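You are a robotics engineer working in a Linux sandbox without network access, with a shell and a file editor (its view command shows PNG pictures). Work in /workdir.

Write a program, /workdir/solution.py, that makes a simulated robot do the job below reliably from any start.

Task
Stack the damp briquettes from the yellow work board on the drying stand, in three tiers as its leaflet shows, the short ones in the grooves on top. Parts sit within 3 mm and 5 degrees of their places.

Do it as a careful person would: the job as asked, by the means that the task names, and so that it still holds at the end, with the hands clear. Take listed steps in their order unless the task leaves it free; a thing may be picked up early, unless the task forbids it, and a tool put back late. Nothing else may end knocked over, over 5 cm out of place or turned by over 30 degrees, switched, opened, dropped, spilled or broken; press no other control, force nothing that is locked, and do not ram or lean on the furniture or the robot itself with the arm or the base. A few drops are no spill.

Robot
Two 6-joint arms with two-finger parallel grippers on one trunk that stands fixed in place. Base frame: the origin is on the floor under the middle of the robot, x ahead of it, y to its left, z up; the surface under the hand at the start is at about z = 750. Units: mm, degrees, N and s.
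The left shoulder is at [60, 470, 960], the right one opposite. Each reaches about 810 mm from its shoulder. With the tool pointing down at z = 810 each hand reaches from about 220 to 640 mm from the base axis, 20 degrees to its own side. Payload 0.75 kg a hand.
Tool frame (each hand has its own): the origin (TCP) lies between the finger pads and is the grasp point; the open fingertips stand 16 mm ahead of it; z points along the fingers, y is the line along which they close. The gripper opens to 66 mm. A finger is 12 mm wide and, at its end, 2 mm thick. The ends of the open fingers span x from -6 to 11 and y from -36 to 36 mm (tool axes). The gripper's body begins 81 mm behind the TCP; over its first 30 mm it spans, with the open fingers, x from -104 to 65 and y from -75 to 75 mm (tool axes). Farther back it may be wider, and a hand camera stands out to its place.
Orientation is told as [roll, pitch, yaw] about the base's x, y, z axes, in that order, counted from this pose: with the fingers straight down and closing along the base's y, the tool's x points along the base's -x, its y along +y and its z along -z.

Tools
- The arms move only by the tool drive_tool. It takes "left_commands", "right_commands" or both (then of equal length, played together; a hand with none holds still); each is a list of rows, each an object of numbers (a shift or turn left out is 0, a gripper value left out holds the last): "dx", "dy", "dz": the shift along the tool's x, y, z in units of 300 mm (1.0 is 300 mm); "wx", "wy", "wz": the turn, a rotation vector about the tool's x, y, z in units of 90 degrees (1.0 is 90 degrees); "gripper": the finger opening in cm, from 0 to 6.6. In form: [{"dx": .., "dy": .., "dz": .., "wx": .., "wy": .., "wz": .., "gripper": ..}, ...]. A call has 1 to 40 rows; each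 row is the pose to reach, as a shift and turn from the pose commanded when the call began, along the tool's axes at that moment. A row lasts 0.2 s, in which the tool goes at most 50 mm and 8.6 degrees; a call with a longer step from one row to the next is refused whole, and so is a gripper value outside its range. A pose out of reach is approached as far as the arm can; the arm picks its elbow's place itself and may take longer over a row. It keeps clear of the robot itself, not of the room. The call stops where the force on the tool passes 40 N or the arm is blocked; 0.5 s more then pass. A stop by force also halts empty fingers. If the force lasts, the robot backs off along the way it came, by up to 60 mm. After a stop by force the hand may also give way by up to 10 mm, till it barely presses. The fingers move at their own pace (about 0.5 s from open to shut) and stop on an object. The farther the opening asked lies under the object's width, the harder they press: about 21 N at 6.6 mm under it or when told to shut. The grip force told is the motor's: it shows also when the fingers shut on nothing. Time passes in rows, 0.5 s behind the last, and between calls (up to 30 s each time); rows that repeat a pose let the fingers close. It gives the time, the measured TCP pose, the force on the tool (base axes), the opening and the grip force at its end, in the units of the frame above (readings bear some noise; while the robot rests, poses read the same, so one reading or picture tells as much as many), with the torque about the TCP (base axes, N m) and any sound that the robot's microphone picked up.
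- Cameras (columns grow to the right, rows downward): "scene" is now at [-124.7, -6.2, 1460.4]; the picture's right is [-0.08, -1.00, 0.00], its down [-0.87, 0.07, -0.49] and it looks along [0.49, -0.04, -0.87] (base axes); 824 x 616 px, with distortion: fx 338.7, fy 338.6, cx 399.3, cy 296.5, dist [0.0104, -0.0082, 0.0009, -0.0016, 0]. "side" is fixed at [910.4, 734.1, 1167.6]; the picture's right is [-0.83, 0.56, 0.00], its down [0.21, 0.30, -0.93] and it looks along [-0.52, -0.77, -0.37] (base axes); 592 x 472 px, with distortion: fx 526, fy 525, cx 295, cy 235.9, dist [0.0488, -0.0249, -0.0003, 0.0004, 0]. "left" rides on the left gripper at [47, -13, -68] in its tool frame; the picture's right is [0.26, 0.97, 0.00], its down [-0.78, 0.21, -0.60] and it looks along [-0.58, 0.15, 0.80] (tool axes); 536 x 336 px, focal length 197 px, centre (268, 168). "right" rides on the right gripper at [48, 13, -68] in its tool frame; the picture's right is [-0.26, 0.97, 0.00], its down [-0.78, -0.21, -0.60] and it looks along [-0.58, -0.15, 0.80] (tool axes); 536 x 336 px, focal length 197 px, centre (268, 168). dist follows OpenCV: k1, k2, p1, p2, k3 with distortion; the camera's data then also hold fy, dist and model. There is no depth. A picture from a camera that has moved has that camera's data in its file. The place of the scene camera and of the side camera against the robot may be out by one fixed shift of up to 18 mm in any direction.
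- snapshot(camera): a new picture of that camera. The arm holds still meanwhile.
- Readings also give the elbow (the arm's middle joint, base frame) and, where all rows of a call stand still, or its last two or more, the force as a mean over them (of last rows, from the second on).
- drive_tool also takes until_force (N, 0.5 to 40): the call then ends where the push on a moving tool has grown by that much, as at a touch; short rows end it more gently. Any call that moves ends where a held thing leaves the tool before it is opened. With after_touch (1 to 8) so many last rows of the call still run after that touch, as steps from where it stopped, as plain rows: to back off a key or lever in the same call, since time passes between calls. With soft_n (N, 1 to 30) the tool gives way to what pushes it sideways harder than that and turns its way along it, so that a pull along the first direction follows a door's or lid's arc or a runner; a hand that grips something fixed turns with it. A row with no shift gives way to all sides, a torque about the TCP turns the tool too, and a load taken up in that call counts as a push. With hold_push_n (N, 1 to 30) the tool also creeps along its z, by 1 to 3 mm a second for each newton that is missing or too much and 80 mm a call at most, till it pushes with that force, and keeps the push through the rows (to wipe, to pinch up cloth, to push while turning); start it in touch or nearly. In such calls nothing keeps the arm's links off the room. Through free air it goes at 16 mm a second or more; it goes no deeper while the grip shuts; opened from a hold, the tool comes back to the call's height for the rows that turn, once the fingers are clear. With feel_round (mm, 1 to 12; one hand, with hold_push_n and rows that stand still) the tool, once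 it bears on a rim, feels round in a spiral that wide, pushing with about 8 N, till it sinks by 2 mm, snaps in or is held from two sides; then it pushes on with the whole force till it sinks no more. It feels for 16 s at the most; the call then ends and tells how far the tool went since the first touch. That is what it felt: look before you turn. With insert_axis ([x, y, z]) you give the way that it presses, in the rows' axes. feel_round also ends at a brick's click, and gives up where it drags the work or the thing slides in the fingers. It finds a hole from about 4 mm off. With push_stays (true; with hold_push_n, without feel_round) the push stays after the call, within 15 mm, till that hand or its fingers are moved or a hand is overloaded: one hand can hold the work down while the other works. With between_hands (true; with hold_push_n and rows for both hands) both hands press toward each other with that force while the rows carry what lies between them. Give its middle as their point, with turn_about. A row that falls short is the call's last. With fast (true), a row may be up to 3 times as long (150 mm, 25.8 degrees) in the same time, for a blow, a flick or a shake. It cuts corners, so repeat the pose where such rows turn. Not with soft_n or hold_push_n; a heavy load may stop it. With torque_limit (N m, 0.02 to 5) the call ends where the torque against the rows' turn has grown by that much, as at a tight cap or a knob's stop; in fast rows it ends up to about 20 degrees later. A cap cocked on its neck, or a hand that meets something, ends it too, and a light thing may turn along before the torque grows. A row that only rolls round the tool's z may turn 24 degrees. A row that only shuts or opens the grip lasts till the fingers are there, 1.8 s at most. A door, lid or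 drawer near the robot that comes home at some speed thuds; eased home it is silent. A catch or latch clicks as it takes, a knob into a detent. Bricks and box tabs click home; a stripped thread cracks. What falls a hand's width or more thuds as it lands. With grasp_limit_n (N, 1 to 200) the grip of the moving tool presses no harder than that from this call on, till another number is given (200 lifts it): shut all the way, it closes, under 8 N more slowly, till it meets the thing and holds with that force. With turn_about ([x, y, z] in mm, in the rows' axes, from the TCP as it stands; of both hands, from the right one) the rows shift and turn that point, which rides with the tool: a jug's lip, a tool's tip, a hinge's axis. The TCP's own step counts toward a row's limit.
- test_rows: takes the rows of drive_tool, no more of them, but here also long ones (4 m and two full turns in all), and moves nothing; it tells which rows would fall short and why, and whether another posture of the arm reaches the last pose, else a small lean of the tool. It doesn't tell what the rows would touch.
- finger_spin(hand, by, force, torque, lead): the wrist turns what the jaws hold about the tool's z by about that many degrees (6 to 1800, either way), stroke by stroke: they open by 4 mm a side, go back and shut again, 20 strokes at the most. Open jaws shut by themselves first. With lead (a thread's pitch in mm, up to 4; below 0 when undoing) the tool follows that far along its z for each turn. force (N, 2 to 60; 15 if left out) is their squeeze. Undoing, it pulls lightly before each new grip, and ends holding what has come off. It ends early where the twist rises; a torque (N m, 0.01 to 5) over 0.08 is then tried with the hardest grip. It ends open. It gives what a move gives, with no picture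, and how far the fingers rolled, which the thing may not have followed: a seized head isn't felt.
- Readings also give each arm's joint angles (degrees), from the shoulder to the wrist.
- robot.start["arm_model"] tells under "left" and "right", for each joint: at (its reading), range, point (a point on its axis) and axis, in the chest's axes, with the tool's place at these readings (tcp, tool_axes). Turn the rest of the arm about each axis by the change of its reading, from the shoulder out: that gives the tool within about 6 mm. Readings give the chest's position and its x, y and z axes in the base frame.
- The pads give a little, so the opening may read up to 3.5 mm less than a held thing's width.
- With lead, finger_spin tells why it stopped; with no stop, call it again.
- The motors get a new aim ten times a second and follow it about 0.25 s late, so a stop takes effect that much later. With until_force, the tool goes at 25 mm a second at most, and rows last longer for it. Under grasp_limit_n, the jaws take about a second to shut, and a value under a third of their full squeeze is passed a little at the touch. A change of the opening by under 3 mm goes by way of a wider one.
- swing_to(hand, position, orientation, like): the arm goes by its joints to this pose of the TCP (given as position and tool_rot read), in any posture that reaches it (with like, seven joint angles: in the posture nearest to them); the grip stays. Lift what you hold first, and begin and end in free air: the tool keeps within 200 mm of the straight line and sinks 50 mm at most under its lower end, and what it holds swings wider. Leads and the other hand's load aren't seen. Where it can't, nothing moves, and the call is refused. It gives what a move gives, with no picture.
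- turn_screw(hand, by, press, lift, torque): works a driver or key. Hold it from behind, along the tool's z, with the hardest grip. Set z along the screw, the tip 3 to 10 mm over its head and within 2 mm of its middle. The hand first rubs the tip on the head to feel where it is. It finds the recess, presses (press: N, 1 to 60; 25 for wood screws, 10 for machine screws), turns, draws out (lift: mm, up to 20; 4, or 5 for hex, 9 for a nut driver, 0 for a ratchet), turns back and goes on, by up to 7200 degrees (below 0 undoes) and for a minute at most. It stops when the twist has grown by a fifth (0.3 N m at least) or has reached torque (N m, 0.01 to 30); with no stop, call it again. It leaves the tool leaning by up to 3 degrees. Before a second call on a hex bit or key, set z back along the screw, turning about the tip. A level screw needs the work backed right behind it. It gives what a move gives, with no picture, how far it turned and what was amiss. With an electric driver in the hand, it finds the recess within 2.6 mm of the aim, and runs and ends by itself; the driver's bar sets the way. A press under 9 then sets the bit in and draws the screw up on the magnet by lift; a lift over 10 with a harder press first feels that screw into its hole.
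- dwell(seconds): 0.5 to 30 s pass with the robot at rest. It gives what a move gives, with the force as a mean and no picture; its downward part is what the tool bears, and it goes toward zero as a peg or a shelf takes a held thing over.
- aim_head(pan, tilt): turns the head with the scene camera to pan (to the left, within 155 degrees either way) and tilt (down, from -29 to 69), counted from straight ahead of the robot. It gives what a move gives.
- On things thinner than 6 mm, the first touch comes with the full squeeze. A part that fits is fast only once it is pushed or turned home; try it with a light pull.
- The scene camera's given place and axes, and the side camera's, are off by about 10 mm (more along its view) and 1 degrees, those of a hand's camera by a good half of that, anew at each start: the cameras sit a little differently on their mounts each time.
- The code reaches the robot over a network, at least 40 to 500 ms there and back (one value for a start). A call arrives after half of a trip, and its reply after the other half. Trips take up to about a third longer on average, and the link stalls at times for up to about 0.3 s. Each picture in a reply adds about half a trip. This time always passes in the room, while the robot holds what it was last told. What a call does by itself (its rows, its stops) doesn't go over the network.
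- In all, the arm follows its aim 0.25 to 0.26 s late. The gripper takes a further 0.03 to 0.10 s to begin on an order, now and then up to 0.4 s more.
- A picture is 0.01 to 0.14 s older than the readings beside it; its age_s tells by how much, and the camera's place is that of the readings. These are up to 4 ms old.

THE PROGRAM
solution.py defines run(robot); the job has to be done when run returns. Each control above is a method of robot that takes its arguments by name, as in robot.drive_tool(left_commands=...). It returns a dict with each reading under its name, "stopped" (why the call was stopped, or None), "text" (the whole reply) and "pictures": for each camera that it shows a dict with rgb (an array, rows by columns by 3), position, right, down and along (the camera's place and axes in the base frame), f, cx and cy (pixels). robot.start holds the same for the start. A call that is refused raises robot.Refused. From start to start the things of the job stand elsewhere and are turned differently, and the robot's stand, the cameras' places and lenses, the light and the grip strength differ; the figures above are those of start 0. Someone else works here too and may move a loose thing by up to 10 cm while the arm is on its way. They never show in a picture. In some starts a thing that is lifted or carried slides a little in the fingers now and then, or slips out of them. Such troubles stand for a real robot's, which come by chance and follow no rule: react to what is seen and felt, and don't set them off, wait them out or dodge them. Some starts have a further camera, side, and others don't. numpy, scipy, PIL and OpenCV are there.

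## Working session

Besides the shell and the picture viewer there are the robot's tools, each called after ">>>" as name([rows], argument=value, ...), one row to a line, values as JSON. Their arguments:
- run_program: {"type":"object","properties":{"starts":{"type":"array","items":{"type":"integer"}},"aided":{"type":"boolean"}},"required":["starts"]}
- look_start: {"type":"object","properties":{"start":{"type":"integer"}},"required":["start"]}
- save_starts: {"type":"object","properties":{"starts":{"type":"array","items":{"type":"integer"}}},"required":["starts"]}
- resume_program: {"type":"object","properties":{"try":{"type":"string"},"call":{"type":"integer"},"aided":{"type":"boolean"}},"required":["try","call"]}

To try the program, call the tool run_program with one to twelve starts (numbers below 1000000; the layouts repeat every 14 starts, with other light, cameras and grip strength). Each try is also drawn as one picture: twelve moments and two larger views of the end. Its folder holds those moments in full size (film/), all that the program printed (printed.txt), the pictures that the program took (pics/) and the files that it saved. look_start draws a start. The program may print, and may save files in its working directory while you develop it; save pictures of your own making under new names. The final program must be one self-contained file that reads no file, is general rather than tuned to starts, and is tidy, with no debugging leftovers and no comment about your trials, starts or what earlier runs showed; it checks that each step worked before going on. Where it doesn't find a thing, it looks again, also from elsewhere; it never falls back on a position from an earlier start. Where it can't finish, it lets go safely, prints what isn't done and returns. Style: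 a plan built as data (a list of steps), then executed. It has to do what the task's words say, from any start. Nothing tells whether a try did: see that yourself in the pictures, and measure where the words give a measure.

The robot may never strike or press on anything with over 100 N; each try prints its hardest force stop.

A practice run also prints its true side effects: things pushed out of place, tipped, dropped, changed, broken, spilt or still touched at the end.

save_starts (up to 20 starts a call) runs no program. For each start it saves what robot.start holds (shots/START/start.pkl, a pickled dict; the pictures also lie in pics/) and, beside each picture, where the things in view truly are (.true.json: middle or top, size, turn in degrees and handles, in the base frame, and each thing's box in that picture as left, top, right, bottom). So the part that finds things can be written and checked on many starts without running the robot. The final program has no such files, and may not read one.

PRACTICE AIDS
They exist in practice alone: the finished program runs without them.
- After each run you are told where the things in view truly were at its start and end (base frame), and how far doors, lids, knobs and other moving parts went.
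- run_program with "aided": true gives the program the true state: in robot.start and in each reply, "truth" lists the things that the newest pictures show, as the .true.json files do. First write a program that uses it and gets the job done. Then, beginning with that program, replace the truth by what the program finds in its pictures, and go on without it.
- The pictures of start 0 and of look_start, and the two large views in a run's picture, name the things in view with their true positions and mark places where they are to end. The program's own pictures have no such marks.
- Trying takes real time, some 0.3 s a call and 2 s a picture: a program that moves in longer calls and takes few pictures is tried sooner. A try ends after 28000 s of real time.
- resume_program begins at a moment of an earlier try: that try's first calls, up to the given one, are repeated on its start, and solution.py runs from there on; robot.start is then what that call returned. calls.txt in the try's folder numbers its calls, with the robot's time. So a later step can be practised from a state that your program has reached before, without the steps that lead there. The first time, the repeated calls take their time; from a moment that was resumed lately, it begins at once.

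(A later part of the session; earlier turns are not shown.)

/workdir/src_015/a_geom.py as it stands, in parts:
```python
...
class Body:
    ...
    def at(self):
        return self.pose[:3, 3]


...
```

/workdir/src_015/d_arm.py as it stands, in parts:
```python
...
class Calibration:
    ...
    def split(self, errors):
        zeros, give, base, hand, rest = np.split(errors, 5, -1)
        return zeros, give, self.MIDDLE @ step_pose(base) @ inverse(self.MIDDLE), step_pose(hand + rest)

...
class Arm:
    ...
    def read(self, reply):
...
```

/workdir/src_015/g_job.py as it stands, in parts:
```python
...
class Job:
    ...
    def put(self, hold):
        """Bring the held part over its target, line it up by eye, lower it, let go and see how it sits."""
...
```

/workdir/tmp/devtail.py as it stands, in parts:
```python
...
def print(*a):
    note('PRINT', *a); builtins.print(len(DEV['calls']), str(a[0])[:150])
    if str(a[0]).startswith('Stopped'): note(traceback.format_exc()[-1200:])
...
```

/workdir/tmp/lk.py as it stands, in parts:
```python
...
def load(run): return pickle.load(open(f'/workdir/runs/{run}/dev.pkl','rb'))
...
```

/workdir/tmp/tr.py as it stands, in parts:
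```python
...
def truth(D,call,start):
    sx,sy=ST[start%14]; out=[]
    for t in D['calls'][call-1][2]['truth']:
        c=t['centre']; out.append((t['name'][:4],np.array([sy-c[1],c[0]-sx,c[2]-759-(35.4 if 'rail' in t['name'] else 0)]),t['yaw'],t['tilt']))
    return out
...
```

>>> run_program(starts=[56,57,58,59,60,61,62,63,66,67,68,69], aided=true)

```text
start 56: the program ran to its end; ended at 1167 s after 589 calls; force stops 0; side effects: none; picture: runs/015_start56/film.png
truly, at the start (base frame, mm): long damp briquette middle [274.0, 329.0, 776.0], turned -92.0 degrees; long damp briquette middle [330.0, 329.0, 776.0], turned 90.0 degrees; long damp briquette middle [386.0, 329.0, 776.0], turned -88.0 degrees; long damp briquette middle [442.0, 329.0, 776.0], turned -91.0 degrees; notched rail middle [423.0, 109.0, 794.0], turned -90.0 degrees; notched rail middle [470.0, 109.0, 794.0], turned -90.0 degrees; long damp briquette middle [498.0, 329.0, 776.0], turned 91.0 degrees; long damp briquette middle [554.0, 329.0, 776.0], turned -92.0 degrees; long damp briquette middle [274.0, -111.0, 776.0], turned -90.0 degrees; long damp briquette middle [330.0, -111.0, 776.0], turned 92.0 degrees; notched rail middle [557.0, 113.0, 794.0], turned -88.0 degrees; notched rail middle [641.0, -24.0, 785.0], turned -91.0 degrees; long damp briquette middle [386.0, -111.0, 776.0], turned -91.0 degrees; long damp briquette middle [305.0, -321.0, 767.0], turned -68.0 degrees; long damp briquette middle [498.0, -111.0, 776.0], turned 88.0 degrees; long damp briquette middle [554.0, -111.0, 776.0], turned -90.0 degrees
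truly, at the end (base frame, mm): long damp briquette middle [320.0, 191.0, 804.0], turned 1.0 degrees; long damp briquette middle [318.0, 82.0, 804.0], turned -179.0 degrees; long damp briquette middle [319.0, 135.0, 804.0], turned 0.0 degrees; long damp briquette middle [321.0, 190.0, 860.0], turned 0.0 degrees; notched rail middle [291.0, 109.0, 822.0], turned -90.0 degrees; notched rail middle [348.0, 109.0, 822.0], turned -90.0 degrees; long damp briquette middle [320.0, 27.0, 804.0], turned -179.0 degrees; long damp briquette middle [319.0, 136.0, 860.0], turned 1.0 degrees; long damp briquette middle [320.0, 137.0, 916.0], turned 180.0 degrees; long damp briquette middle [318.0, 26.0, 916.0], turned -1.0 degrees; notched rail middle [348.0, 108.0, 878.0], turned -90.0 degrees; notched rail middle [291.0, 109.0, 878.0], turned -90.0 degrees; long damp briquette middle [318.0, 83.0, 860.0], turned -179.0 degrees; long damp briquette middle [321.0, 28.0, 860.0], turned 0.0 degrees; long damp briquette middle [318.0, 190.0, 916.0], turned 0.0 degrees; long damp briquette middle [319.0, 81.0, 916.0], turned -180.0 degrees
258 second pair of rails: the left arm was stopped: stopped in row 7 (left hand): the held thing left the tool; the commanded pose is now the measured one
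357 third tier: the long briquette does not sit in its place
589 All briquettes are stacked.

start 57: the program ran to its end; ended at 943 s after 534 calls; force stops 0; side effects: none; picture: runs/015_start57/film.png
truly, at the start (base frame, mm): long damp briquette middle [324.0, 329.0, 776.0], turned -92.0 degrees; long damp briquette middle [380.0, 329.0, 776.0], turned 90.0 degrees; long damp briquette middle [436.0, 329.0, 776.0], turned -88.0 degrees; long damp briquette middle [492.0, 329.0, 776.0], turned -91.0 degrees; notched rail middle [473.0, 109.0, 794.0], turned -90.0 degrees; notched rail middle [520.0, 109.0, 794.0], turned -90.0 degrees; long damp briquette middle [548.0, 329.0, 776.0], turned 91.0 degrees; long damp briquette middle [604.0, 329.0, 776.0], turned -92.0 degrees; long damp briquette middle [324.0, -111.0, 776.0], turned -90.0 degrees; long damp briquette middle [380.0, -111.0, 776.0], turned 92.0 degrees; notched rail middle [567.0, 109.0, 794.0], turned -90.0 degrees; notched rail middle [614.0, 109.0, 794.0], turned -90.0 degrees; long damp briquette middle [436.0, -111.0, 776.0], turned -91.0 degrees; long damp briquette middle [492.0, -111.0, 776.0], turned -89.0 degrees; long damp briquette middle [713.0, -148.0, 767.0], turned 172.0 degrees; long damp briquette middle [604.0, -111.0, 776.0], turned -90.0 degrees
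truly, at the end (base frame, mm): long damp briquette middle [368.0, 190.0, 804.0], turned 1.0 degrees; long damp briquette middle [369.0, 136.0, 804.0], turned -179.0 degrees; long damp briquette middle [368.0, 82.0, 804.0], turned 1.0 degrees; long damp briquette middle [369.0, 190.0, 860.0], turned 1.0 degrees; notched rail middle [341.0, 109.0, 822.0], turned -90.0 degrees; notched rail middle [397.0, 109.0, 822.0], turned 90.0 degrees; long damp briquette middle [368.0, 28.0, 804.0], turned -179.0 degrees; long damp briquette middle [369.0, 137.0, 860.0], turned 1.0 degrees; long damp briquette middle [369.0, 82.0, 860.0], turned 0.0 degrees; long damp briquette middle [370.0, 136.0, 916.0], turned 0.0 degrees; notched rail middle [340.0, 109.0, 878.0], turned 90.0 degrees; notched rail middle [398.0, 109.0, 878.0], turned -90.0 degrees; long damp briquette middle [368.0, 28.0, 916.0], turned -180.0 degrees; long damp briquette middle [369.0, 28.0, 860.0], turned -179.0 degrees; long damp briquette middle [369.0, 190.0, 916.0], turned -180.0 degrees; long damp briquette middle [368.0, 83.0, 916.0], turned -179.0 degrees
456 outer grooves: it is not clear how the short briquette sits in the hand
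534 All briquettes are stacked.

start 58: the program ran to its end; ended at 929 s after 557 calls; force stops 0; side effects: none; picture: runs/015_start58/film.png
truly, at the start (base frame, mm): long damp briquette middle [274.0, 279.0, 776.0], turned -92.0 degrees; long damp briquette middle [330.0, 279.0, 776.0], turned 90.0 degrees; long damp briquette middle [386.0, 279.0, 776.0], turned -88.0 degrees; long damp briquette middle [442.0, 279.0, 776.0], turned -91.0 degrees; notched rail middle [423.0, 59.0, 794.0], turned -90.0 degrees; notched rail middle [470.0, 59.0, 794.0], turned -90.0 degrees; long damp briquette middle [486.0, 346.0, 776.0], turned 86.0 degrees; long damp briquette middle [554.0, 279.0, 776.0], turned -92.0 degrees; long damp briquette middle [274.0, -161.0, 776.0], turned -90.0 degrees; long damp briquette middle [330.0, -161.0, 776.0], turned 92.0 degrees; notched rail middle [517.0, 59.0, 794.0], turned -90.0 degrees; notched rail middle [564.0, 59.0, 794.0], turned -90.0 degrees; long damp briquette middle [386.0, -161.0, 776.0], turned -91.0 degrees; long damp briquette middle [442.0, -161.0, 776.0], turned -89.0 degrees; long damp briquette middle [522.0, -128.0, 776.0], turned 56.0 degrees; long damp briquette middle [652.0, -209.0, 767.0], turned 5.0 degrees
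truly, at the end (base frame, mm): long damp briquette middle [318.0, 141.0, 860.0], turned 1.0 degrees; long damp briquette middle [318.0, 140.0, 804.0], turned -179.0 degrees; long damp briquette middle [319.0, 86.0, 804.0], turned 1.0 degrees; long damp briquette middle [318.0, 32.0, 804.0], turned 0.0 degrees; notched rail middle [291.0, 59.0, 822.0], turned -90.0 degrees; notched rail middle [347.0, 59.0, 822.0], turned -90.0 degrees; long damp briquette middle [319.0, 31.0, 860.0], turned 1.0 degrees; long damp briquette middle [319.0, 86.0, 860.0], turned -180.0 degrees; long damp briquette middle [320.0, -22.0, 804.0], turned -179.0 degrees; long damp briquette middle [319.0, 141.0, 916.0], turned 1.0 degrees; notched rail middle [291.0, 59.0, 878.0], turned 90.0 degrees; notched rail middle [348.0, 59.0, 878.0], turned -90.0 degrees; long damp briquette middle [319.0, 32.0, 916.0], turned -179.0 degrees; long damp briquette middle [319.0, -21.0, 860.0], turned -179.0 degrees; long damp briquette middle [320.0, -23.0, 917.0], turned 1.0 degrees; long damp briquette middle [320.0, 86.0, 916.0], turned 0.0 degrees
207 second tier: the long briquette does not sit in its place
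460 outer grooves: the right arm has no free way
521 outer grooves: it is not clear how the short briquette sits in the hand
557 All briquettes are stacked.

start 59: the program ran to its end; ended at 951 s after 549 calls; force stops 0; side effects: none; picture: runs/015_start59/film.png
truly, at the start (base frame, mm): long damp briquette middle [252.0, 430.0, 776.0], turned -81.0 degrees; long damp briquette middle [330.0, 379.0, 776.0], turned 90.0 degrees; long damp briquette middle [386.0, 379.0, 776.0], turned -88.0 degrees; long damp briquette middle [424.0, 438.0, 776.0], turned -89.0 degrees; notched rail middle [423.0, 159.0, 794.0], turned -90.0 degrees; notched rail middle [470.0, 159.0, 794.0], turned -90.0 degrees; long damp briquette middle [498.0, 379.0, 776.0], turned 91.0 degrees; long damp briquette middle [554.0, 379.0, 776.0], turned -92.0 degrees; long damp briquette middle [274.0, -61.0, 776.0], turned -90.0 degrees; long damp briquette middle [330.0, -61.0, 776.0], turned 92.0 degrees; notched rail middle [517.0, 159.0, 794.0], turned -90.0 degrees; notched rail middle [580.0, 175.0, 794.0], turned 93.0 degrees; long damp briquette middle [386.0, -61.0, 776.0], turned -91.0 degrees; long damp briquette middle [442.0, -61.0, 776.0], turned -89.0 degrees; long damp briquette middle [498.0, -61.0, 776.0], turned 88.0 degrees; long damp briquette middle [665.0, -75.0, 767.0], turned -31.0 degrees
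truly, at the end (base frame, mm): long damp briquette middle [318.0, 132.0, 860.0], turned -180.0 degrees; long damp briquette middle [318.0, 132.0, 804.0], turned -179.0 degrees; long damp briquette middle [320.0, 240.0, 804.0], turned 0.0 degrees; long damp briquette middle [322.0, 240.0, 860.0], turned 1.0 degrees; notched rail middle [290.0, 160.0, 822.0], turned -90.0 degrees; notched rail middle [347.0, 160.0, 822.0], turned -90.0 degrees; long damp briquette middle [319.0, 186.0, 804.0], turned -179.0 degrees; long damp briquette middle [318.0, 78.0, 804.0], turned 1.0 degrees; long damp briquette middle [318.0, 186.0, 860.0], turned 1.0 degrees; long damp briquette middle [319.0, 240.0, 916.0], turned -180.0 degrees; notched rail middle [291.0, 159.0, 878.0], turned -90.0 degrees; notched rail middle [346.0, 160.0, 878.0], turned -90.0 degrees; long damp briquette middle [319.0, 188.0, 917.0], turned 1.0 degrees; long damp briquette middle [318.0, 78.0, 860.0], turned -179.0 degrees; long damp briquette middle [317.0, 77.0, 916.0], turned 0.0 degrees; long damp briquette middle [319.0, 132.0, 916.0], turned -179.0 degrees
549 All briquettes are stacked.

start 60: the program ran to its end; ended at 1540 s after 656 calls; force stops 0; side effects: none; picture: runs/015_start60/film.png
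truly, at the start (base frame, mm): long damp briquette middle [346.0, 293.0, 776.0], turned 80.0 degrees; long damp briquette middle [430.0, 279.0, 776.0], turned 90.0 degrees; long damp briquette middle [486.0, 279.0, 776.0], turned -88.0 degrees; long damp briquette middle [542.0, 279.0, 776.0], turned -91.0 degrees; notched rail middle [523.0, 59.0, 794.0], turned -90.0 degrees; notched rail middle [570.0, 59.0, 794.0], turned -90.0 degrees; long damp briquette middle [598.0, 279.0, 776.0], turned 91.0 degrees; long damp briquette middle [654.0, 279.0, 776.0], turned -92.0 degrees; long damp briquette middle [374.0, -161.0, 776.0], turned -90.0 degrees; long damp briquette middle [430.0, -161.0, 776.0], turned 92.0 degrees; notched rail middle [617.0, 59.0, 794.0], turned -90.0 degrees; notched rail middle [664.0, 59.0, 794.0], turned -90.0 degrees; long damp briquette middle [486.0, -161.0, 776.0], turned -91.0 degrees; long damp briquette middle [558.0, -148.0, 776.0], turned -152.0 degrees; long damp briquette middle [739.0, -181.0, 767.0], turned -60.0 degrees; long damp briquette middle [654.0, -161.0, 776.0], turned -90.0 degrees
truly, at the end (base frame, mm): long damp briquette middle [421.0, 32.0, 804.0], turned -179.0 degrees; long damp briquette middle [419.0, 139.0, 804.0], turned -180.0 degrees; long damp briquette middle [419.0, 86.0, 804.0], turned 1.0 degrees; long damp briquette middle [419.0, 140.0, 860.0], turned 0.0 degrees; notched rail middle [448.0, 59.0, 822.0], turned -90.0 degrees; notched rail middle [391.0, 59.0, 822.0], turned -90.0 degrees; long damp briquette middle [419.0, 86.0, 860.0], turned -179.0 degrees; long damp briquette middle [419.0, 33.0, 860.0], turned 0.0 degrees; long damp briquette middle [421.0, -22.0, 804.0], turned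 0.0 degrees; long damp briquette middle [419.0, 87.0, 916.0], turned -1.0 degrees; notched rail middle [391.0, 59.0, 878.0], turned -90.0 degrees; notched rail middle [447.0, 58.0, 878.0], turned 90.0 degrees; long damp briquette middle [421.0, -23.0, 916.0], turned 179.0 degrees; long damp briquette middle [419.0, -23.0, 860.0], turned -179.0 degrees; long damp briquette middle [419.0, 140.0, 916.0], turned -180.0 degrees; long damp briquette middle [420.0, 32.0, 916.0], turned -180.0 degrees
455 third tier: the right arm was stopped: stopped in row 13 (right hand): the held thing left the tool; the commanded pose is now the measured one
486 third tier: the left arm did not get where it was sent
494 third tier: the left hand's picture does not show what was expected
656 All briquettes are stacked.

start 61: the program ran to its end; ended at 965 s after 537 calls; force stops 0; side effects: none; picture: runs/015_start61/film.png
truly, at the start (base frame, mm): long damp briquette middle [274.0, 279.0, 776.0], turned -92.0 degrees; long damp briquette middle [330.0, 279.0, 776.0], turned 90.0 degrees; long damp briquette middle [386.0, 279.0, 776.0], turned -88.0 degrees; long damp briquette middle [442.0, 279.0, 776.0], turned -91.0 degrees; notched rail middle [423.0, 59.0, 794.0], turned -90.0 degrees; notched rail middle [470.0, 59.0, 794.0], turned -90.0 degrees; long damp briquette middle [498.0, 279.0, 776.0], turned 91.0 degrees; long damp briquette middle [554.0, 279.0, 776.0], turned -92.0 degrees; long damp briquette middle [279.0, -236.0, 776.0], turned 3.0 degrees; long damp briquette middle [264.0, -147.0, 776.0], turned -20.0 degrees; notched rail middle [517.0, 59.0, 794.0], turned -90.0 degrees; notched rail middle [564.0, 59.0, 794.0], turned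 -90.0 degrees; long damp briquette middle [386.0, -161.0, 776.0], turned -91.0 degrees; long damp briquette middle [442.0, -161.0, 776.0], turned -89.0 degrees; long damp briquette middle [521.0, -158.0, 776.0], turned 148.0 degrees; long damp briquette middle [680.0, -166.0, 767.0], turned -127.0 degrees
truly, at the end (base frame, mm): long damp briquette middle [320.0, 31.0, 860.0], turned 180.0 degrees; long damp briquette middle [320.0, 139.0, 804.0], turned -179.0 degrees; long damp briquette middle [319.0, 85.0, 804.0], turned 0.0 degrees; long damp briquette middle [318.0, 32.0, 804.0], turned 1.0 degrees; notched rail middle [291.0, 59.0, 822.0], turned -90.0 degrees; notched rail middle [347.0, 58.0, 822.0], turned 90.0 degrees; long damp briquette middle [319.0, 139.0, 860.0], turned 179.0 degrees; long damp briquette middle [319.0, 85.0, 860.0], turned 0.0 degrees; long damp briquette middle [319.0, -21.0, 804.0], turned 1.0 degrees; long damp briquette middle [319.0, 31.0, 916.0], turned -179.0 degrees; notched rail middle [290.0, 59.0, 878.0], turned 90.0 degrees; notched rail middle [347.0, 58.0, 878.0], turned -90.0 degrees; long damp briquette middle [319.0, -22.0, 916.0], turned -179.0 degrees; long damp briquette middle [319.0, -23.0, 860.0], turned 179.0 degrees; long damp briquette middle [318.0, 139.0, 916.0], turned 0.0 degrees; long damp briquette middle [319.0, 86.0, 917.0], turned -180.0 degrees
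326 third tier: the long briquette does not sit in its place
537 All briquettes are stacked.

start 62: the program ran to its end; ended at 878 s after 523 calls; force stops 0; side effects: none; picture: runs/015_start62/film.png
truly, at the start (base frame, mm): long damp briquette middle [274.0, 279.0, 776.0], turned -92.0 degrees; long damp briquette middle [330.0, 279.0, 776.0], turned 90.0 degrees; long damp briquette middle [386.0, 279.0, 776.0], turned -88.0 degrees; long damp briquette middle [442.0, 279.0, 776.0], turned -91.0 degrees; notched rail middle [423.0, 59.0, 794.0], turned -90.0 degrees; notched rail middle [470.0, 59.0, 794.0], turned -90.0 degrees; long damp briquette middle [498.0, 279.0, 776.0], turned 91.0 degrees; long damp briquette middle [546.0, 339.0, 776.0], turned 112.0 degrees; long damp briquette middle [253.0, -218.0, 776.0], turned -76.0 degrees; long damp briquette middle [330.0, -161.0, 776.0], turned 92.0 degrees; notched rail middle [627.0, -89.0, 785.0], turned 90.0 degrees; notched rail middle [532.0, 47.0, 794.0], turned 84.0 degrees; long damp briquette middle [386.0, -161.0, 776.0], turned -91.0 degrees; long damp briquette middle [442.0, -161.0, 776.0], turned -89.0 degrees; long damp briquette middle [498.0, -161.0, 776.0], turned 88.0 degrees; long damp briquette middle [554.0, -161.0, 776.0], turned -90.0 degrees
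truly, at the end (base frame, mm): long damp briquette middle [319.0, 139.0, 804.0], turned 1.0 degrees; long damp briquette middle [319.0, 85.0, 804.0], turned -179.0 degrees; long damp briquette middle [318.0, 33.0, 804.0], turned 1.0 degrees; long damp briquette middle [318.0, 141.0, 860.0], turned 1.0 degrees; notched rail middle [291.0, 59.0, 822.0], turned -90.0 degrees; notched rail middle [348.0, 59.0, 822.0], turned -90.0 degrees; long damp briquette middle [319.0, 86.0, 860.0], turned -179.0 degrees; long damp briquette middle [319.0, 141.0, 917.0], turned -179.0 degrees; long damp briquette middle [317.0, -23.0, 917.0], turned 179.0 degrees; long damp briquette middle [321.0, -22.0, 804.0], turned 1.0 degrees; notched rail middle [291.0, 59.0, 878.0], turned 90.0 degrees; notched rail middle [347.0, 59.0, 878.0], turned 90.0 degrees; long damp briquette middle [319.0, 33.0, 916.0], turned -180.0 degrees; long damp briquette middle [317.0, -23.0, 860.0], turned -179.0 degrees; long damp briquette middle [318.0, 32.0, 860.0], turned 0.0 degrees; long damp briquette middle [319.0, 86.0, 916.0], turned -180.0 degrees
523 All briquettes are stacked.

start 63: the program ran to its end; ended at 980 s after 538 calls; force stops 0; side effects: none; picture: runs/015_start63/film.png
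truly, at the start (base frame, mm): long damp briquette middle [274.0, 329.0, 776.0], turned -92.0 degrees; long damp briquette middle [330.0, 329.0, 776.0], turned 90.0 degrees; long damp briquette middle [386.0, 329.0, 776.0], turned -88.0 degrees; long damp briquette middle [442.0, 329.0, 776.0], turned -91.0 degrees; notched rail middle [423.0, 109.0, 794.0], turned -90.0 degrees; notched rail middle [470.0, 109.0, 794.0], turned -90.0 degrees; long damp briquette middle [610.0, 213.0, 767.0], turned 92.0 degrees; long damp briquette middle [513.0, 341.0, 776.0], turned 103.0 degrees; long damp briquette middle [274.0, -111.0, 776.0], turned -90.0 degrees; long damp briquette middle [330.0, -111.0, 776.0], turned 92.0 degrees; notched rail middle [517.0, 109.0, 794.0], turned -90.0 degrees; notched rail middle [564.0, 109.0, 794.0], turned -90.0 degrees; long damp briquette middle [386.0, -111.0, 776.0], turned -91.0 degrees; long damp briquette middle [442.0, -111.0, 776.0], turned -89.0 degrees; long damp briquette middle [629.0, -65.0, 767.0], turned -79.0 degrees; long damp briquette middle [622.0, -166.0, 772.0], turned 6.0 degrees
truly, at the end (base frame, mm): long damp briquette middle [319.0, 191.0, 860.0], turned -179.0 degrees; long damp briquette middle [319.0, 29.0, 804.0], turned -180.0 degrees; long damp briquette middle [319.0, 136.0, 804.0], turned 1.0 degrees; long damp briquette middle [319.0, 82.0, 804.0], turned 1.0 degrees; notched rail middle [291.0, 110.0, 822.0], turned -90.0 degrees; notched rail middle [347.0, 110.0, 822.0], turned -90.0 degrees; long damp briquette middle [319.0, 190.0, 916.0], turned -179.0 degrees; long damp briquette middle [319.0, 191.0, 804.0], turned -180.0 degrees; long damp briquette middle [319.0, 27.0, 917.0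], turned -180.0 degrees; long damp briquette middle [318.0, 135.0, 860.0], turned 0.0 degrees; notched rail middle [291.0, 110.0, 878.0], turned 90.0 degrees; notched rail middle [347.0, 110.0, 878.0], turned 90.0 degrees; long damp briquette middle [319.0, 28.0, 860.0], turned -179.0 degrees; long damp briquette middle [319.0, 82.0, 860.0], turned -180.0 degrees; long damp briquette middle [319.0, 81.0, 916.0], turned -179.0 degrees; long damp briquette middle [319.0, 139.0, 917.0], turned -179.0 degrees
538 All briquettes are stacked.

start 66: the program ran to its end; ended at 1012 s after 515 calls; force stops 0; side effects: none; picture: runs/015_start66/film.png
truly, at the start (base frame, mm): long damp briquette middle [274.0, 329.0, 776.0], turned -92.0 degrees; long damp briquette middle [330.0, 329.0, 776.0], turned 90.0 degrees; long damp briquette middle [386.0, 329.0, 776.0], turned -88.0 degrees; long damp briquette middle [442.0, 329.0, 776.0], turned -91.0 degrees; notched rail middle [423.0, 109.0, 794.0], turned -90.0 degrees; notched rail middle [470.0, 109.0, 794.0], turned -90.0 degrees; long damp briquette middle [485.0, 329.0, 776.0], turned -87.0 degrees; long damp briquette middle [552.0, 349.0, 776.0], turned 62.0 degrees; long damp briquette middle [292.0, -112.0, 776.0], turned -162.0 degrees; long damp briquette middle [280.0, -314.0, 767.0], turned -40.0 degrees; notched rail middle [517.0, 109.0, 794.0], turned -90.0 degrees; notched rail middle [564.0, 109.0, 794.0], turned -90.0 degrees; long damp briquette middle [386.0, -111.0, 776.0], turned -91.0 degrees; long damp briquette middle [442.0, -111.0, 776.0], turned -89.0 degrees; long damp briquette middle [498.0, -111.0, 776.0], turned 88.0 degrees; long damp briquette middle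 [670.0, -163.0, 767.0], turned 65.0 degrees
truly, at the end (base frame, mm): long damp briquette middle [319.0, 190.0, 804.0], turned 0.0 degrees; long damp briquette middle [318.0, 83.0, 804.0], turned -179.0 degrees; long damp briquette middle [319.0, 137.0, 804.0], turned 1.0 degrees; long damp briquette middle [320.0, 136.0, 860.0], turned 1.0 degrees; notched rail middle [291.0, 109.0, 822.0], turned -90.0 degrees; notched rail middle [347.0, 110.0, 822.0], turned -90.0 degrees; long damp briquette middle [319.0, 191.0, 860.0], turned 1.0 degrees; long damp briquette middle [320.0, 28.0, 804.0], turned -180.0 degrees; long damp briquette middle [319.0, 82.0, 860.0], turned -180.0 degrees; long damp briquette middle [320.0, 29.0, 860.0], turned -179.0 degrees; notched rail middle [290.0, 109.0, 878.0], turned 90.0 degrees; notched rail middle [346.0, 109.0, 878.0], turned 90.0 degrees; long damp briquette middle [320.0, 137.0, 917.0], turned 179.0 degrees; long damp briquette middle [319.0, 28.0, 916.0], turned -179.0 degrees; long damp briquette middle [320.0, 190.0, 916.0], turned 0.0 degrees; long damp briquette middle [319.0, 82.0, 916.0], turned 0.0 degrees
163 second tier: the right hand's picture does not show what was expected
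515 All briquettes are stacked.

start 67: the program ran to its end; ended at 941 s after 574 calls; force stops 0; side effects: none; picture: runs/015_start67/film.png
truly, at the start (base frame, mm): long damp briquette middle [262.0, 420.0, 776.0], turned -94.0 degrees; long damp briquette middle [330.0, 379.0, 776.0], turned 90.0 degrees; long damp briquette middle [386.0, 379.0, 776.0], turned -88.0 degrees; long damp briquette middle [442.0, 379.0, 776.0], turned -91.0 degrees; notched rail middle [423.0, 159.0, 794.0], turned -90.0 degrees; notched rail middle [470.0, 159.0, 794.0], turned -90.0 degrees; long damp briquette middle [498.0, 379.0, 776.0], turned 91.0 degrees; long damp briquette middle [556.0, 424.0, 776.0], turned -114.0 degrees; long damp briquette middle [274.0, -61.0, 776.0], turned -90.0 degrees; long damp briquette middle [330.0, -61.0, 776.0], turned 92.0 degrees; notched rail middle [517.0, 159.0, 794.0], turned -90.0 degrees; notched rail middle [564.0, 159.0, 794.0], turned -90.0 degrees; long damp briquette middle [386.0, -61.0, 776.0], turned -91.0 degrees; long damp briquette middle [442.0, -61.0, 776.0], turned -89.0 degrees; long damp briquette middle [498.0, -61.0, 776.0], turned 88.0 degrees; long damp briquette middle [679.0, -72.0, 767.0], turned 166.0 degrees
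truly, at the end (base frame, mm): long damp briquette middle [320.0, 78.0, 804.0], turned 1.0 degrees; long damp briquette middle [317.0, 187.0, 804.0], turned -179.0 degrees; long damp briquette middle [319.0, 239.0, 804.0], turned 1.0 degrees; long damp briquette middle [318.0, 133.0, 804.0], turned 1.0 degrees; notched rail middle [291.0, 160.0, 822.0], turned -90.0 degrees; notched rail middle [347.0, 160.0, 822.0], turned -90.0 degrees; long damp briquette middle [319.0, 241.0, 860.0], turned -179.0 degrees; long damp briquette middle [320.0, 133.0, 860.0], turned -179.0 degrees; long damp briquette middle [318.0, 186.0, 860.0], turned 1.0 degrees; long damp briquette middle [318.0, 78.0, 917.0], turned 0.0 degrees; notched rail middle [290.0, 159.0, 878.0], turned 90.0 degrees; notched rail middle [347.0, 159.0, 878.0], turned 90.0 degrees; long damp briquette middle [319.0, 241.0, 917.0], turned 0.0 degrees; long damp briquette middle [318.0, 77.0, 860.0], turned -180.0 degrees; long damp briquette middle [320.0, 186.0, 916.0], turned 0.0 degrees; long damp briquette middle [319.0, 131.0, 917.0], turned 0.0 degrees
331 third tier: the long briquette does not sit in its place
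574 All briquettes are stacked.

start 68: the program ran to its end; ended at 998 s after 558 calls; force stops 0; side effects: none; picture: runs/015_start68/film.png
truly, at the start (base frame, mm): long damp briquette middle [324.0, 279.0, 776.0], turned -92.0 degrees; long damp briquette middle [380.0, 279.0, 776.0], turned 90.0 degrees; long damp briquette middle [436.0, 279.0, 776.0], turned -88.0 degrees; long damp briquette middle [492.0, 279.0, 776.0], turned -91.0 degrees; notched rail middle [473.0, 59.0, 794.0], turned -90.0 degrees; notched rail middle [520.0, 59.0, 794.0], turned -90.0 degrees; long damp briquette middle [548.0, 279.0, 776.0], turned 91.0 degrees; long damp briquette middle [604.0, 279.0, 776.0], turned -92.0 degrees; long damp briquette middle [324.0, -161.0, 776.0], turned -90.0 degrees; long damp briquette middle [380.0, -161.0, 776.0], turned 92.0 degrees; notched rail middle [567.0, 59.0, 794.0], turned -90.0 degrees; notched rail middle [599.0, 19.0, 794.0], turned -89.0 degrees; long damp briquette middle [436.0, -161.0, 776.0], turned -91.0 degrees; long damp briquette middle [492.0, -161.0, 776.0], turned -89.0 degrees; long damp briquette middle [548.0, -161.0, 776.0], turned 88.0 degrees; long damp briquette middle [692.0, -159.0, 767.0], turned -117.0 degrees
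truly, at the end (base frame, mm): long damp briquette middle [370.0, 139.0, 804.0], turned 1.0 degrees; long damp briquette middle [368.0, 86.0, 804.0], turned -179.0 degrees; long damp briquette middle [368.0, 32.0, 804.0], turned 1.0 degrees; long damp briquette middle [371.0, 140.0, 860.0], turned 1.0 degrees; notched rail middle [342.0, 59.0, 822.0], turned -90.0 degrees; notched rail middle [398.0, 59.0, 822.0], turned -90.0 degrees; long damp briquette middle [369.0, 86.0, 860.0], turned -179.0 degrees; long damp briquette middle [369.0, 33.0, 860.0], turned 1.0 degrees; long damp briquette middle [369.0, -22.0, 804.0], turned -180.0 degrees; long damp briquette middle [369.0, 87.0, 917.0], turned 0.0 degrees; notched rail middle [341.0, 59.0, 878.0], turned -90.0 degrees; notched rail middle [398.0, 59.0, 878.0], turned 90.0 degrees; long damp briquette middle [370.0, -22.0, 917.0], turned 180.0 degrees; long damp briquette middle [368.0, -22.0, 860.0], turned -179.0 degrees; long damp briquette middle [369.0, 31.0, 916.0], turned 0.0 degrees; long damp briquette middle [370.0, 142.0, 916.0], turned 180.0 degrees
208 a long briquette has been pushed out of its place
461 third tier: the long briquette is not where it seemed to be
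558 All briquettes are stacked.

start 69: the program ran to its end; ended at 946 s after 540 calls; force stops 0; side effects: none; picture: runs/015_start69/film.png
truly, at the start (base frame, mm): long damp briquette middle [274.0, 279.0, 776.0], turned -92.0 degrees; long damp briquette middle [330.0, 279.0, 776.0], turned 90.0 degrees; long damp briquette middle [386.0, 279.0, 776.0], turned -88.0 degrees; long damp briquette middle [442.0, 279.0, 776.0], turned -91.0 degrees; notched rail middle [423.0, 59.0, 794.0], turned -90.0 degrees; notched rail middle [470.0, 59.0, 794.0], turned -90.0 degrees; long damp briquette middle [498.0, 279.0, 776.0], turned 91.0 degrees; long damp briquette middle [554.0, 279.0, 776.0], turned -92.0 degrees; long damp briquette middle [274.0, -161.0, 776.0], turned -90.0 degrees; long damp briquette middle [330.0, -161.0, 776.0], turned 92.0 degrees; notched rail middle [517.0, 59.0, 794.0], turned -90.0 degrees; notched rail middle [637.0, 77.0, 763.0], turned -95.0 degrees; long damp briquette middle [386.0, -161.0, 776.0], turned -91.0 degrees; long damp briquette middle [442.0, -161.0, 776.0], turned -89.0 degrees; long damp briquette middle [498.0, -161.0, 776.0], turned 88.0 degrees; long damp briquette middle [621.0, -174.0, 772.0], turned -151.0 degrees
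truly, at the end (base frame, mm): long damp briquette middle [319.0, 32.0, 860.0], turned -179.0 degrees; long damp briquette middle [319.0, 140.0, 804.0], turned -179.0 degrees; long damp briquette middle [320.0, 85.0, 804.0], turned 1.0 degrees; long damp briquette middle [319.0, 32.0, 804.0], turned 1.0 degrees; notched rail middle [290.0, 60.0, 822.0], turned -90.0 degrees; notched rail middle [347.0, 58.0, 822.0], turned 90.0 degrees; long damp briquette middle [319.0, 140.0, 860.0], turned -180.0 degrees; long damp briquette middle [319.0, 86.0, 860.0], turned 1.0 degrees; long damp briquette middle [319.0, -22.0, 804.0], turned -179.0 degrees; long damp briquette middle [319.0, 32.0, 916.0], turned 1.0 degrees; notched rail middle [290.0, 59.0, 878.0], turned 90.0 degrees; notched rail middle [346.0, 59.0, 878.0], turned 90.0 degrees; long damp briquette middle [320.0, 88.0, 916.0], turned 0.0 degrees; long damp briquette middle [318.0, -22.0, 860.0], turned -179.0 degrees; long damp briquette middle [319.0, -22.0, 916.0], turned 1.0 degrees; long damp briquette middle [319.0, 139.0, 916.0], turned -180.0 degrees
540 All briquettes are stacked.
```

```bash
cd /workdir/tmp && export OMP_NUM_THREADS=1 && cat q5.py q8.py; python3 q5.py 015 | tail -8; python3 q8.py 015 | cut -c1-200 | head -70
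```

```text
from tr import *
rows=[]
for r in sorted(glob.glob('../runs/%s*'%sys.argv[1])):
    D=pickle.load(open(r+'/dev.pkl','rb')); start=int(r.split('start')[1]); L=open(r+'/log.txt').read().split('\n')
    for i,l in enumerate(L):
        w=l.split()
        if len(w)>3 and w[2]=='PUT': put=w
        if len(w)>3 and w[2]=='grip' and not w[3].startswith('(0') and put[4]=='long' and 'place' in put:
            c=int(w[0]); ih=[x for x in L[:i] if 'inhand' in x][-1].split(); at=np.array(ih[5:8],float)
            if abs(int(ih[0])-c)>1: continue
            nom=np.array([np.round((at[0]-27)/54)*54+27,0,np.round((at[2]-45.5)/56)*56+45.5])
            ts=[min(truth(D,k,start),key=lambda t:np.linalg.norm(t[1]-at)) for k in (c-1,c,c+1,c+2,min(c+6,len(D['calls'])))]
            k=put.index('z')
            print(start,c,put[3][0],'z',*put[k+1:k+3],'g',put[k+5],put[k+7],'est',(at-nom).round(1),'x:',[int(t[1][0]-nom[0]) for t in ts],'y:',[int(t[1][1]) for t in ts[::2]],'z',[float(t[1][2]-nom[2]) for t in ts[:2]],'tilt',[t[3] for t in ts[:4]])
            rows.append([t[1][0]-nom[0] for t in ts])
rows=np.array(rows); 
for k in range(5): print(k,np.bincount(np.abs(rows[:,k]).astype(int)))
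from tr import *
for r in sorted(glob.glob('../runs/%s*'%sys.argv[1])):
    D=pickle.load(open(r+'/dev.pkl','rb')); start=int(r.split('start')[1]); L=open(r+'/log.txt').read().split('\n')
    ev=[(int(l.split()[0]),l) for l in L if (' TAKE ' in l and 'short' in l)]
    if not ev: continue
    print('==',start); last=None
    rel={int(l.split()[0]):[x for x in L[:i] if 'inhand' in x][-1].split()[3:8] for i,l in enumerate(L) if ' grip (' in l and not ' grip (0' in l}
    for c in range(ev[0][0],len(D['calls'])+1):
        if 'truth' not in D['calls'][c-1][2]: continue
        top=sorted([(int(t[1][0]),int(t[1][1]),t[3]) for t in truth(D,c,start) if t[0]=='long' and t[1][2]>150])
        if top!=last or c in rel: print(c,top,rel.get(c,''))
        last=top
69 393 r z 0.01 0.50 g 4.2 11.8 est [-0.5  0.2  2.4] x: [-1, 0, 0, 0, 0] y: [0, 0, 0] z [2.5, -0.5] tilt [30, 30, 30, 30]
69 418 r z 0.26 -0.00 g 5.1 2.8 est [-0.3 -0.   0.7] x: [0, 0, 0, 0, 0] y: [0, 0, 0] z [0.5, -0.5] tilt [0, 0, 0, 0]
69 464 l z -0.27 -0.20 g 7.0 5.7 est [0.4 0.3 2.3] x: [1, 2, 2, 2, 2] y: [0, 0, 0] z [2.5, -0.5] tilt [5, 1, 1, 1]
0 [105  43   1]
1 [93 54  2]
2 [92 56  1]
3 [92 56  1]
4 [92 56  1]
== 56
500 [(-81, -1, 30), (-28, 1, 31), (28, 0, 30), (82, -1, 0)] 
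518 [(-81, -1, 30), (-28, 0, 30), (28, 0, 30), (82, -1, 0)] ['83/54', 'at', '0.2', '0.3', '183.2']
519 [(-81, -1, 30), (-28, 1, 30), (28, 0, 30), (82, -1, 0)] 
541 [(-81, -1, 30), (-28, 0, 30), (28, 0, 30), (82, -1, 0)] ['78/55', 'at', '54.2', '-0.0', '183.6']
542 [(-81, -1, 30), (-28, 0, 30), (28, 0, 30), (83, -1, 2)] 
563 [(-81, -1, 30), (-28, 0, 30), (28, 0, 30), (83, -1, 2)] ['80/56', 'at', '123.3', '132.1', '20.3']
576 [(-81, -1, 30), (-28, 1, 30), (28, 0, 30), (83, -1, 2)] 
586 [(-81, -1, 29), (-28, 1, 30), (28, 0, 30), (83, -1, 2)] ['79/47', 'at', '-54.6', '0.0', '184.7']
== 57
420 [(-81, 0, 30), (-27, 1, 30), (26, -1, 30), (80, -1, 0)] 
437 [(-81, 0, 30), (-27, 1, 30), (26, -1, 30), (80, -1, 0)] ['91/53', 'at', '0.3', '0.0', '183.3']
463 [(-81, 0, 30), (-27, 1, 30), (26, -1, 30), (80, -1, 0)] ['88/57', 'at', '285.1', '94.9', '21.2']
485 [(-81, 0, 30), (-27, 1, 30), (26, -1, 30), (81, -1, 2)] ['81/51', 'at', '54.0', '-0.3', '183.2']
507 [(-81, 0, 30), (-27, 1, 30), (26, -1, 30), (81, -1, 2)] ['87/54', 'at', '245.0', '-55.2', '21.4']
530 [(-81, 0, 31), (-27, 1, 30), (26, -1, 30), (81, -1, 2)] ['86/43', 'at', '-54.5', '-0.2', '183.8']
== 58
437 [(-82, 0, 30), (-26, 0, 90), (27, 0, 0), (81, 0, 0)] 
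451 [(-82, 0, 30), (-27, 0, 90), (27, 0, 0), (81, 1, 0)] 
452 [(-82, 0, 30), (-27, 0, 91), (27, 0, 0), (81, 1, 0)] 
453 [(-82, 0, 30), (-27, 1, 91), (27, 0, 0), (81, 1, 0)] 
455 [(-82, 0, 30), (-28, 1, 89), (27, 0, 0), (81, 1, 0)] ['93/55', 'at', '-0.7', '-0.7', '185.7']
479 [(-82, 0, 30), (-28, 1, 89), (27, 0, 0), (82, 1, 3)] ['85/53', 'at', '54.5', '-0.3', '183.2']
504 [(-82, 0, 30), (-28, 1, 89), (27, 0, 0), (82, 1, 2)] ['78/49', 'at', '40.7', '170.2', '20.6']
531 [(-82, 0, 30), (-28, 1, 89), (27, 0, 0), (82, 1, 2)] ['88/56', 'at', '-202.6', '134.0', '21.2']
532 [(-82, 0, 30), (-28, 1, 90), (27, 0, 0), (82, 1, 2)] 
553 [(-82, 0, 29), (-27, 1, 90), (27, 0, 0), (82, 1, 3)] ['89/56', 'at', '-53.4', '0.4', '185.1']
== 59
438 [(-81, 0, 0), (-26, 0, 0), (27, 0, 30), (82, -2, 30)] 
456 [(-81, 0, 0), (-26, 0, 0), (27, 0, 30), (82, -2, 30)] ['85/55', 'at', '245.0', '-53.8', '20.6']
479 [(-81, 0, 0), (-27, 0, 1), (27, 0, 32), (82, -2, 30)] ['86/51', 'at', '0.3', '0.1', '184.6']
502 [(-81, 0, 0), (-29, 0, 8), (27, 0, 29), (82, -2, 30)] ['88/51', 'at', '54.4', '-0.5', '182.9']
516 [(-81, 0, 0), (-29, 0, 8), (27, 0, 30), (82, -2, 30)] 
523 [(-81, 0, 0), (-29, 0, 8), (27, 0, 30), (82, -2, 30)] ['96/56', 'at', '244.7', '-53.1', '21.3']
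543 [(-81, 0, 0), (-29, 0, 9), (27, 0, 30), (82, -2, 30)] 
544 [(-81, 0, 0), (-29, 0, 9), (27, 0, 30), (82, -2, 31)] 
545 [(-81, 0, 0), (-29, 0, 10), (27, 0, 30), (82, -2, 31)] 
546 [(-81, 0, 1), (-29, 0, 10), (27, 0, 30), (82, -2, 30)] ['85/53', 'at', '-54.8', '0.4', '185.4']
== 60
542 [(-81, 0, 60), (-28, 0, 30), (26, 1, 30), (81, 2, 0)] 
558 [(-81, 0, 60), (-28, 0, 30), (28, 1, 33), (81, 2, 0)] 
559 [(-81, 0, 60), (-28, 0, 30), (27, 1, 30), (81, 2, 0)] 
561 [(-81, 0, 60), (-28, 0, 28), (27, 1, 32), (81, 2, 0)] ['94/52', 'at', '-0.5', '0.3', '184.7']
583 [(-81, 0, 60), (-29, 0, 27), (27, 1, 31), (82, 2, 0)] ['92/52', 'at', '54.0', '-0.2', '183.2']
597 [(-81, 0, 60), (-29, 0, 28), (27, 1, 31), (82, 2, 1)] 
605 [(-81, 0, 60), (-29, 0, 28), (27, 1, 31), (82, 2, 0)] ['90/49', 'at', '204.3', '-55.6', '20.9']
620 [(-81, 0, 60), (-29, 0, 28), (27, 1, 30), (82, 2, 0)] 
631 [(-81, 0, 60), (-29, 0, 28), (27, 1, 30), (82, 2, 0)] ['67/18', 'at', '-122.5', '132.3', '21.6']
652 [(-81, 0, 60), (-28, 0, 28), (27, 1, 30), (82, 2, 0)] ['79/58', 'at', '-54.4', '0.0', '183.3']
== 61
446 [(-80, -1, 0), (-26, 0, 30), (28, 0, 0), (81, 0, 0)] 
464 [(-80, -1, 0), (-27, 0, 28), (28, 0, 1), (81, 0, 0)] ['86/51', 'at', '-1.0', '0.1', '185.5']
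485 [(-80, -1, 0), (-27, 0, 27), (28, 0, 0), (81, 0, 0)] ['91/54', 'at', '54.4', '0.2', '183.3']
508 [(-80, -1, 0), (-27, 0, 27), (28, 0, 0), (81, 0, 0)] ['80/54', 'at', '-0.5', '171.4', '22.5']
533 [(-80, -1, 0), (-27, 0, 27), (28, 0, 0), (81, 0, 0)] ['79/53', 'at', '-54.3', '0.4', '184.1']
== 62
458 [(-81, 0, 0), (-27, 0, 0), (26, 0, 0), (81, -2, 0)] 
475 [(-81, 0, 0), (-27, 0, 0), (27, 0, 1), (81, -2, 0)] ['81/58', 'at', '0.4', '0.4', '183.4']
498 [(-81, 0, 0), (-28, 0, 1), (26, 0, 1), (82, -2, 1)] ['94/53', 'at', '53.5', '0.9', '185.5']
519 [(-82, 0, 3), (-27, 0, 0), (26, 0, 0), (82, -2, 1)] ['92/53', 'at', '-53.6', '0.0', '183.9']
== 63
446 [(-81, 0, 0), (-28, 0, 0), (27, 0, 60), (81, 0, 0)] 
461 [(-81, 0, 0), (-28, 0, 0), (28, 0, 62), (81, 0, 0)] 
462 [(-81, 0, 0), (-28, 0, 0), (27, 0, 60), (81, 0, 0)] 
469 [(-81, 0, 0), (-30, 0, 4), (28, 0, 62), (81, 0, 0)] ['79/57', 'at', '-0.5', '0.2', '184.0']
490 [(-81, 0, 0), (-30, 0, 4), (28, 0, 61), (82, 0, 4)] ['93/57', 'at', '53.8', '0.6', '183.7']
511 [(-81, 0, 0), (-30, 0, 4), (28, 0, 61), (82, 0, 4)] ['59/54', 'at', '123.5', '132.7', '20.3']
534 [(-81, 0, 0), (-30, 0, 4), (28, 0, 61), (82, 0, 4)] ['82/55', 'at', '-53.9', '-0.4', '184.6']
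== 66
423 [(-81, 1, 0), (-27, 1, 30), (27, 0, 60), (81, 0, 30)] 
```

```bash
cd /workdir/tmp && export OMP_NUM_THREADS=1 && cat tr.py && cat > q17.py <<'E'
from tr import *
rows=[]
for pre in sys.argv[1:]:
  for r in sorted(glob.glob('../runs/%s*'%pre)):
    D=pickle.load(open(r+'/dev.pkl','rb')); start=int(r.split('start')[1]); L=open(r+'/log.txt').read().split('\n')
    def top(c):
        return np.array(sorted([(t[1][0],t[1][1],t[3]) for t in truth(D,c,start) if t[0]=='long' and t[1][2]>150]))
    for i,l in enumerate(L):
        w=l.split()
        if len(w)>3 and w[2]=='PUT': put=w
        if len(w)>3 and w[2]=='grip' and not w[3].startswith('(0') and put[4]=='short' and 'place' in put:
            c=int(w[0]); ih=[x for x in L[:i] if 'inhand' in x][-1].split(); at=np.array(ih[5:8],float)
            if at[2]<170: continue
            a,b,d,e=top(int(put[0])),top(c-1),top(c),top(c+1)
            if not len(a)==len(b)==len(d)==len(e)==4: continue
            k=int(round(at[0]/54))+1; pl=[x for x in L[i:] if 'PLACED' in x][0].split()
            gap=lambda t:t[k+1,0]-t[k,0]
            rows.append((at[2]-180.7,gap(b)-gap(a),gap(d)-gap(b),gap(e)-gap(d),k,at[0]-54*(k-1),gap(a),float(ih[11]) ,float(pl[6]) if pl[3]=='SH' else np.nan,np.abs(d[:,2]-b[:,2]).sum(),start))
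rows=np.array(sorted(rows)); np.set_printoptions(suppress=True,linewidth=150)
for part in np.array_split(rows,5): print(len(part),np.nanmean(part,0).round(2))
for k in range(3): print(k,np.nanmean(rows[rows[:,4]==k],0).round(2))
print(rows[(rows[:,2]>=2)|(rows[:,1]>=2)].round(1))
E
python3 q17.py 014 015
```

```text
import sys,glob,pickle,numpy as np
ST={0:(319,109),1:(369,109),2:(319,59),3:(319,159),4:(419,59),5:(319,59),6:(319,59),8:(319,59),13:(319,59),7:(319,109),10:(319,109),9:(319,9),11:(319,159),12:(369,59)}
def truth(D,call,start):
    sx,sy=ST[start%14]; out=[]
    for t in D['calls'][call-1][2]['truth']:
        c=t['centre']; out.append((t['name'][:4],np.array([sy-c[1],c[0]-sx,c[2]-759-(35.4 if 'rail' in t['name'] else 0)]),t['yaw'],t['tilt']))
    return out
if __name__=='__main__':
  for r in sorted(glob.glob('../runs/%s*'%sys.argv[1])):
    D=pickle.load(open(r+'/dev.pkl','rb')); start=int(r.split('start')[1]); prev=None; print('==',r[8:]); errs=[]
    for l in open(r+'/log.txt'):
        w=l.split()
        if len(w)<3: continue
        if w[2]=='TAKE': prev=None; what=w[4]; arm=w[3]
        if w[2]=='inhand':
            k=w.index('|'); p=np.array(w[k+1:k+4],float); a=np.array(w[k+5:k+8],float); at=np.array(w[5:8],float)
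            e=np.zeros(3)*np.nan
            if what!='short':
                t=min(truth(D,int(w[0]),start),key=lambda t:np.linalg.norm(t[1]-at)); e=at-t[1]
                if np.abs(at[:2]).max()<100: errs.append(e)
            jump=prev is not None and (np.linalg.norm(p-prev[0])>1.8 or np.degrees(np.linalg.norm(a-prev[1]))>2.5)
            if jump or (np.abs(e).max()>2.6 and np.abs(at[:2]).max()<100): print('  ',w[0],arm,what,w[3],'at',at,'err',e.round(1),('JUMP %s rot %.0f'%((p-prev[0]).round(1),np.degrees(np.linalg.norm(a-prev[1]))) if jump else ''))
            prev=(p,a)
    errs=np.array(errs); print('   median err',np.median(errs,0).round(1),'mad',np.median(np.abs(errs-np.median(errs,0)),0).round(1))
14 [ 2.21  0.14  0.86  0.    1.5   0.22 54.    5.68 -0.91  2.93 56.86]
13 [ 2.82  0.    0.38  0.08  1.15  0.12 53.46  5.77 -0.17  1.85 56.  ]
13 [ 3.23 -0.15  0.92  0.    0.77 -0.22 53.38  5.57  0.05  2.23 57.69]
13 [ 3.81  0.    0.62  0.    0.85  0.11 53.31  6.01  0.45  2.46 54.  ]
13 [ 4.47  0.15  0.85  0.    0.69 -0.13 53.31  6.4   0.89  2.69 55.62]
0 [ 3.57 -0.09  0.59  0.    0.   -0.02 52.91  6.07  0.59  2.09 56.05]
1 [ 3.32  0.27  0.82  0.    1.   -0.02 53.91  5.95 -0.17  2.36 56.05]
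2 [ 2.98 -0.09  0.77  0.05  2.    0.11 53.68  5.63 -0.27  2.86 56.05]
[[ 1.9  3.   0.   0.   1.  -0.2 53.   5.6 -2.   1.  43. ]
 [ 2.3 -1.   2.   0.   2.  -0.2 53.   6.1 -1.4  6.  67. ]
 [ 2.4 -1.   2.   0.   2.   0.6 54.   6.3 -0.9  1.  45. ]
 [ 3.  -1.   2.   0.   0.   0.  53.   5.8 -0.4  4.  51. ]
 [ 3.2  0.   2.   0.   0.   0.4 53.   6.6 -1.3  5.  62. ]
 [ 3.3  0.   3.   0.   1.  -0.5 55.   5.  -0.9  6.  63. ]
 [ 3.3  0.   3.   0.   1.  -0.4 53.   6.2 -0.3  3.  68. ]
 [ 3.5 -1.   2.   0.   2.   0.  52.   5.1  1.7  2.  68. ]
 [ 3.7  0.   2.   0.   0.  -0.1 53.   5.5 -0.1 12.  67. ]
 [ 3.7  0.   2.   0.   2.   0.3 52.   5.8 -0.3  4.  43. ]
 [ 4.   0.   2.   0.   1.   0.1 53.   6.8  0.   5.  53. ]
 [ 4.8  0.   2.   0.   2.  -0.5 54.   6.3  0.3  2.  62. ]]
```

```bash
cd /workdir/tmp && export OMP_NUM_THREADS=1 && python3 q5.py 015 > q5.txt; grep -E "y: \[[^]]*[23]" q5.txt | cut -c1-170; echo; grep -E "x: \[[^]]*[23][^]]*\] y" q5.txt | cut -c1-170; for s in 56 58 61 67 68 66 60; do echo == $s; grep -B7 -E "PRINT" ../runs/015_start$s/log.txt | grep -vE "drive" | cut -c1-175 | head -0; done
```

```text
56 175 l z 0.02 0.00 g 2.7 5.0 est [-0.4  0.1  2.8] x: [0, 0, 0, 0, 0] y: [-1, 2, 2] z [3.5, -0.5] tilt [1, 0, 0, 0]
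56 216 r z 0.26 0.00 g 4.9 4.2 est [-0.4  0.3  2.2] x: [0, 0, 0, 0, 0] y: [2, 2, 2] z [0.5, -0.5] tilt [1, 0, 0, 0]
56 355 r z -0.00 0.31 g 3.1 7.6 est [0.3 0.6 2.8] x: [1, 1, 1, 1, 1] y: [1, 3, 3] z [2.5, -0.5] tilt [29, 30, 30, 30]
59 173 l z -0.49 0.01 g 5.7 1.2 est [-0.1  0.5  2.6] x: [0, 0, 0, 0, 0] y: [2, 3, 3] z [1.5, -0.5] tilt [1, 0, 0, 0]
59 321 r z 0.29 0.29 g 1.2 9.6 est [0.2 0.3 1.8] x: [0, 1, 1, 1, 1] y: [-2, -2, -2] z [1.5, -0.5] tilt [29, 30, 30, 30]
60 120 l z 0.00 0.00 g 4.3 4.8 est [0.  1.  1.3] x: [0, 0, 0, 0, 0] y: [1, 2, 2] z [0.5, -0.5] tilt [0, 0, 0, 0]
60 385 r z 0.26 0.20 g 1.3 8.4 est [-0.8  0.8  4.1] x: [0, 0, 0, 0, 0] y: [1, 2, 2] z [2.5, -0.5] tilt [0, 0, 0, 0]
61 324 r z -0.00 0.00 g 3.6 4.3 est [-0.2 -0.6  3.9] x: [1, 1, 1, 1, 1] y: [-2, -3, -3] z [3.5, -0.5] tilt [0, 0, 0, 0]
62 187 r z 0.00 0.00 g 3.1 5.3 est [ 0.  -0.5  2.4] x: [0, 1, 1, 1, 1] y: [-1, -2, -2] z [2.5, -0.5] tilt [1, 0, 0, 0]
62 356 r z 0.03 0.00 g 4.7 3.6 est [-0.2  0.3  3.4] x: [0, 0, 0, 0, 0] y: [0, -2, -2] z [3.5, -0.5] tilt [1, 0, 0, 0]
67 61 l z -0.28 -0.00 g 5.0 3.6 est [-0.3  0.2  2.5] x: [0, -1, -1, -1, -1] y: [-1, -2, -2] z [2.5, -0.5] tilt [1, 0, 0, 0]
68 227 l z -0.02 0.00 g 4.0 6.0 est [-0.1  0.1  2.3] x: [0, 0, 0, 0, 0] y: [2, 2, 2] z [1.5, -0.5] tilt [3, 0, 0, 0]

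67 251 r z 0.01 0.50 g 3.4 8.0 est [-0.7 -0.4  2.1] x: [-2, -2, 1, 1, 1] y: [-1, -1, -1] z [1.5, -0.5] tilt [30, 30, 30, 30]
69 464 l z -0.27 -0.20 g 7.0 5.7 est [0.4 0.3 2.3] x: [1, 2, 2, 2, 2] y: [0, 0, 0] z [2.5, -0.5] tilt [5, 1, 1, 1]
== 56
== 58
== 61
== 67
== 68
== 66
== 60
```

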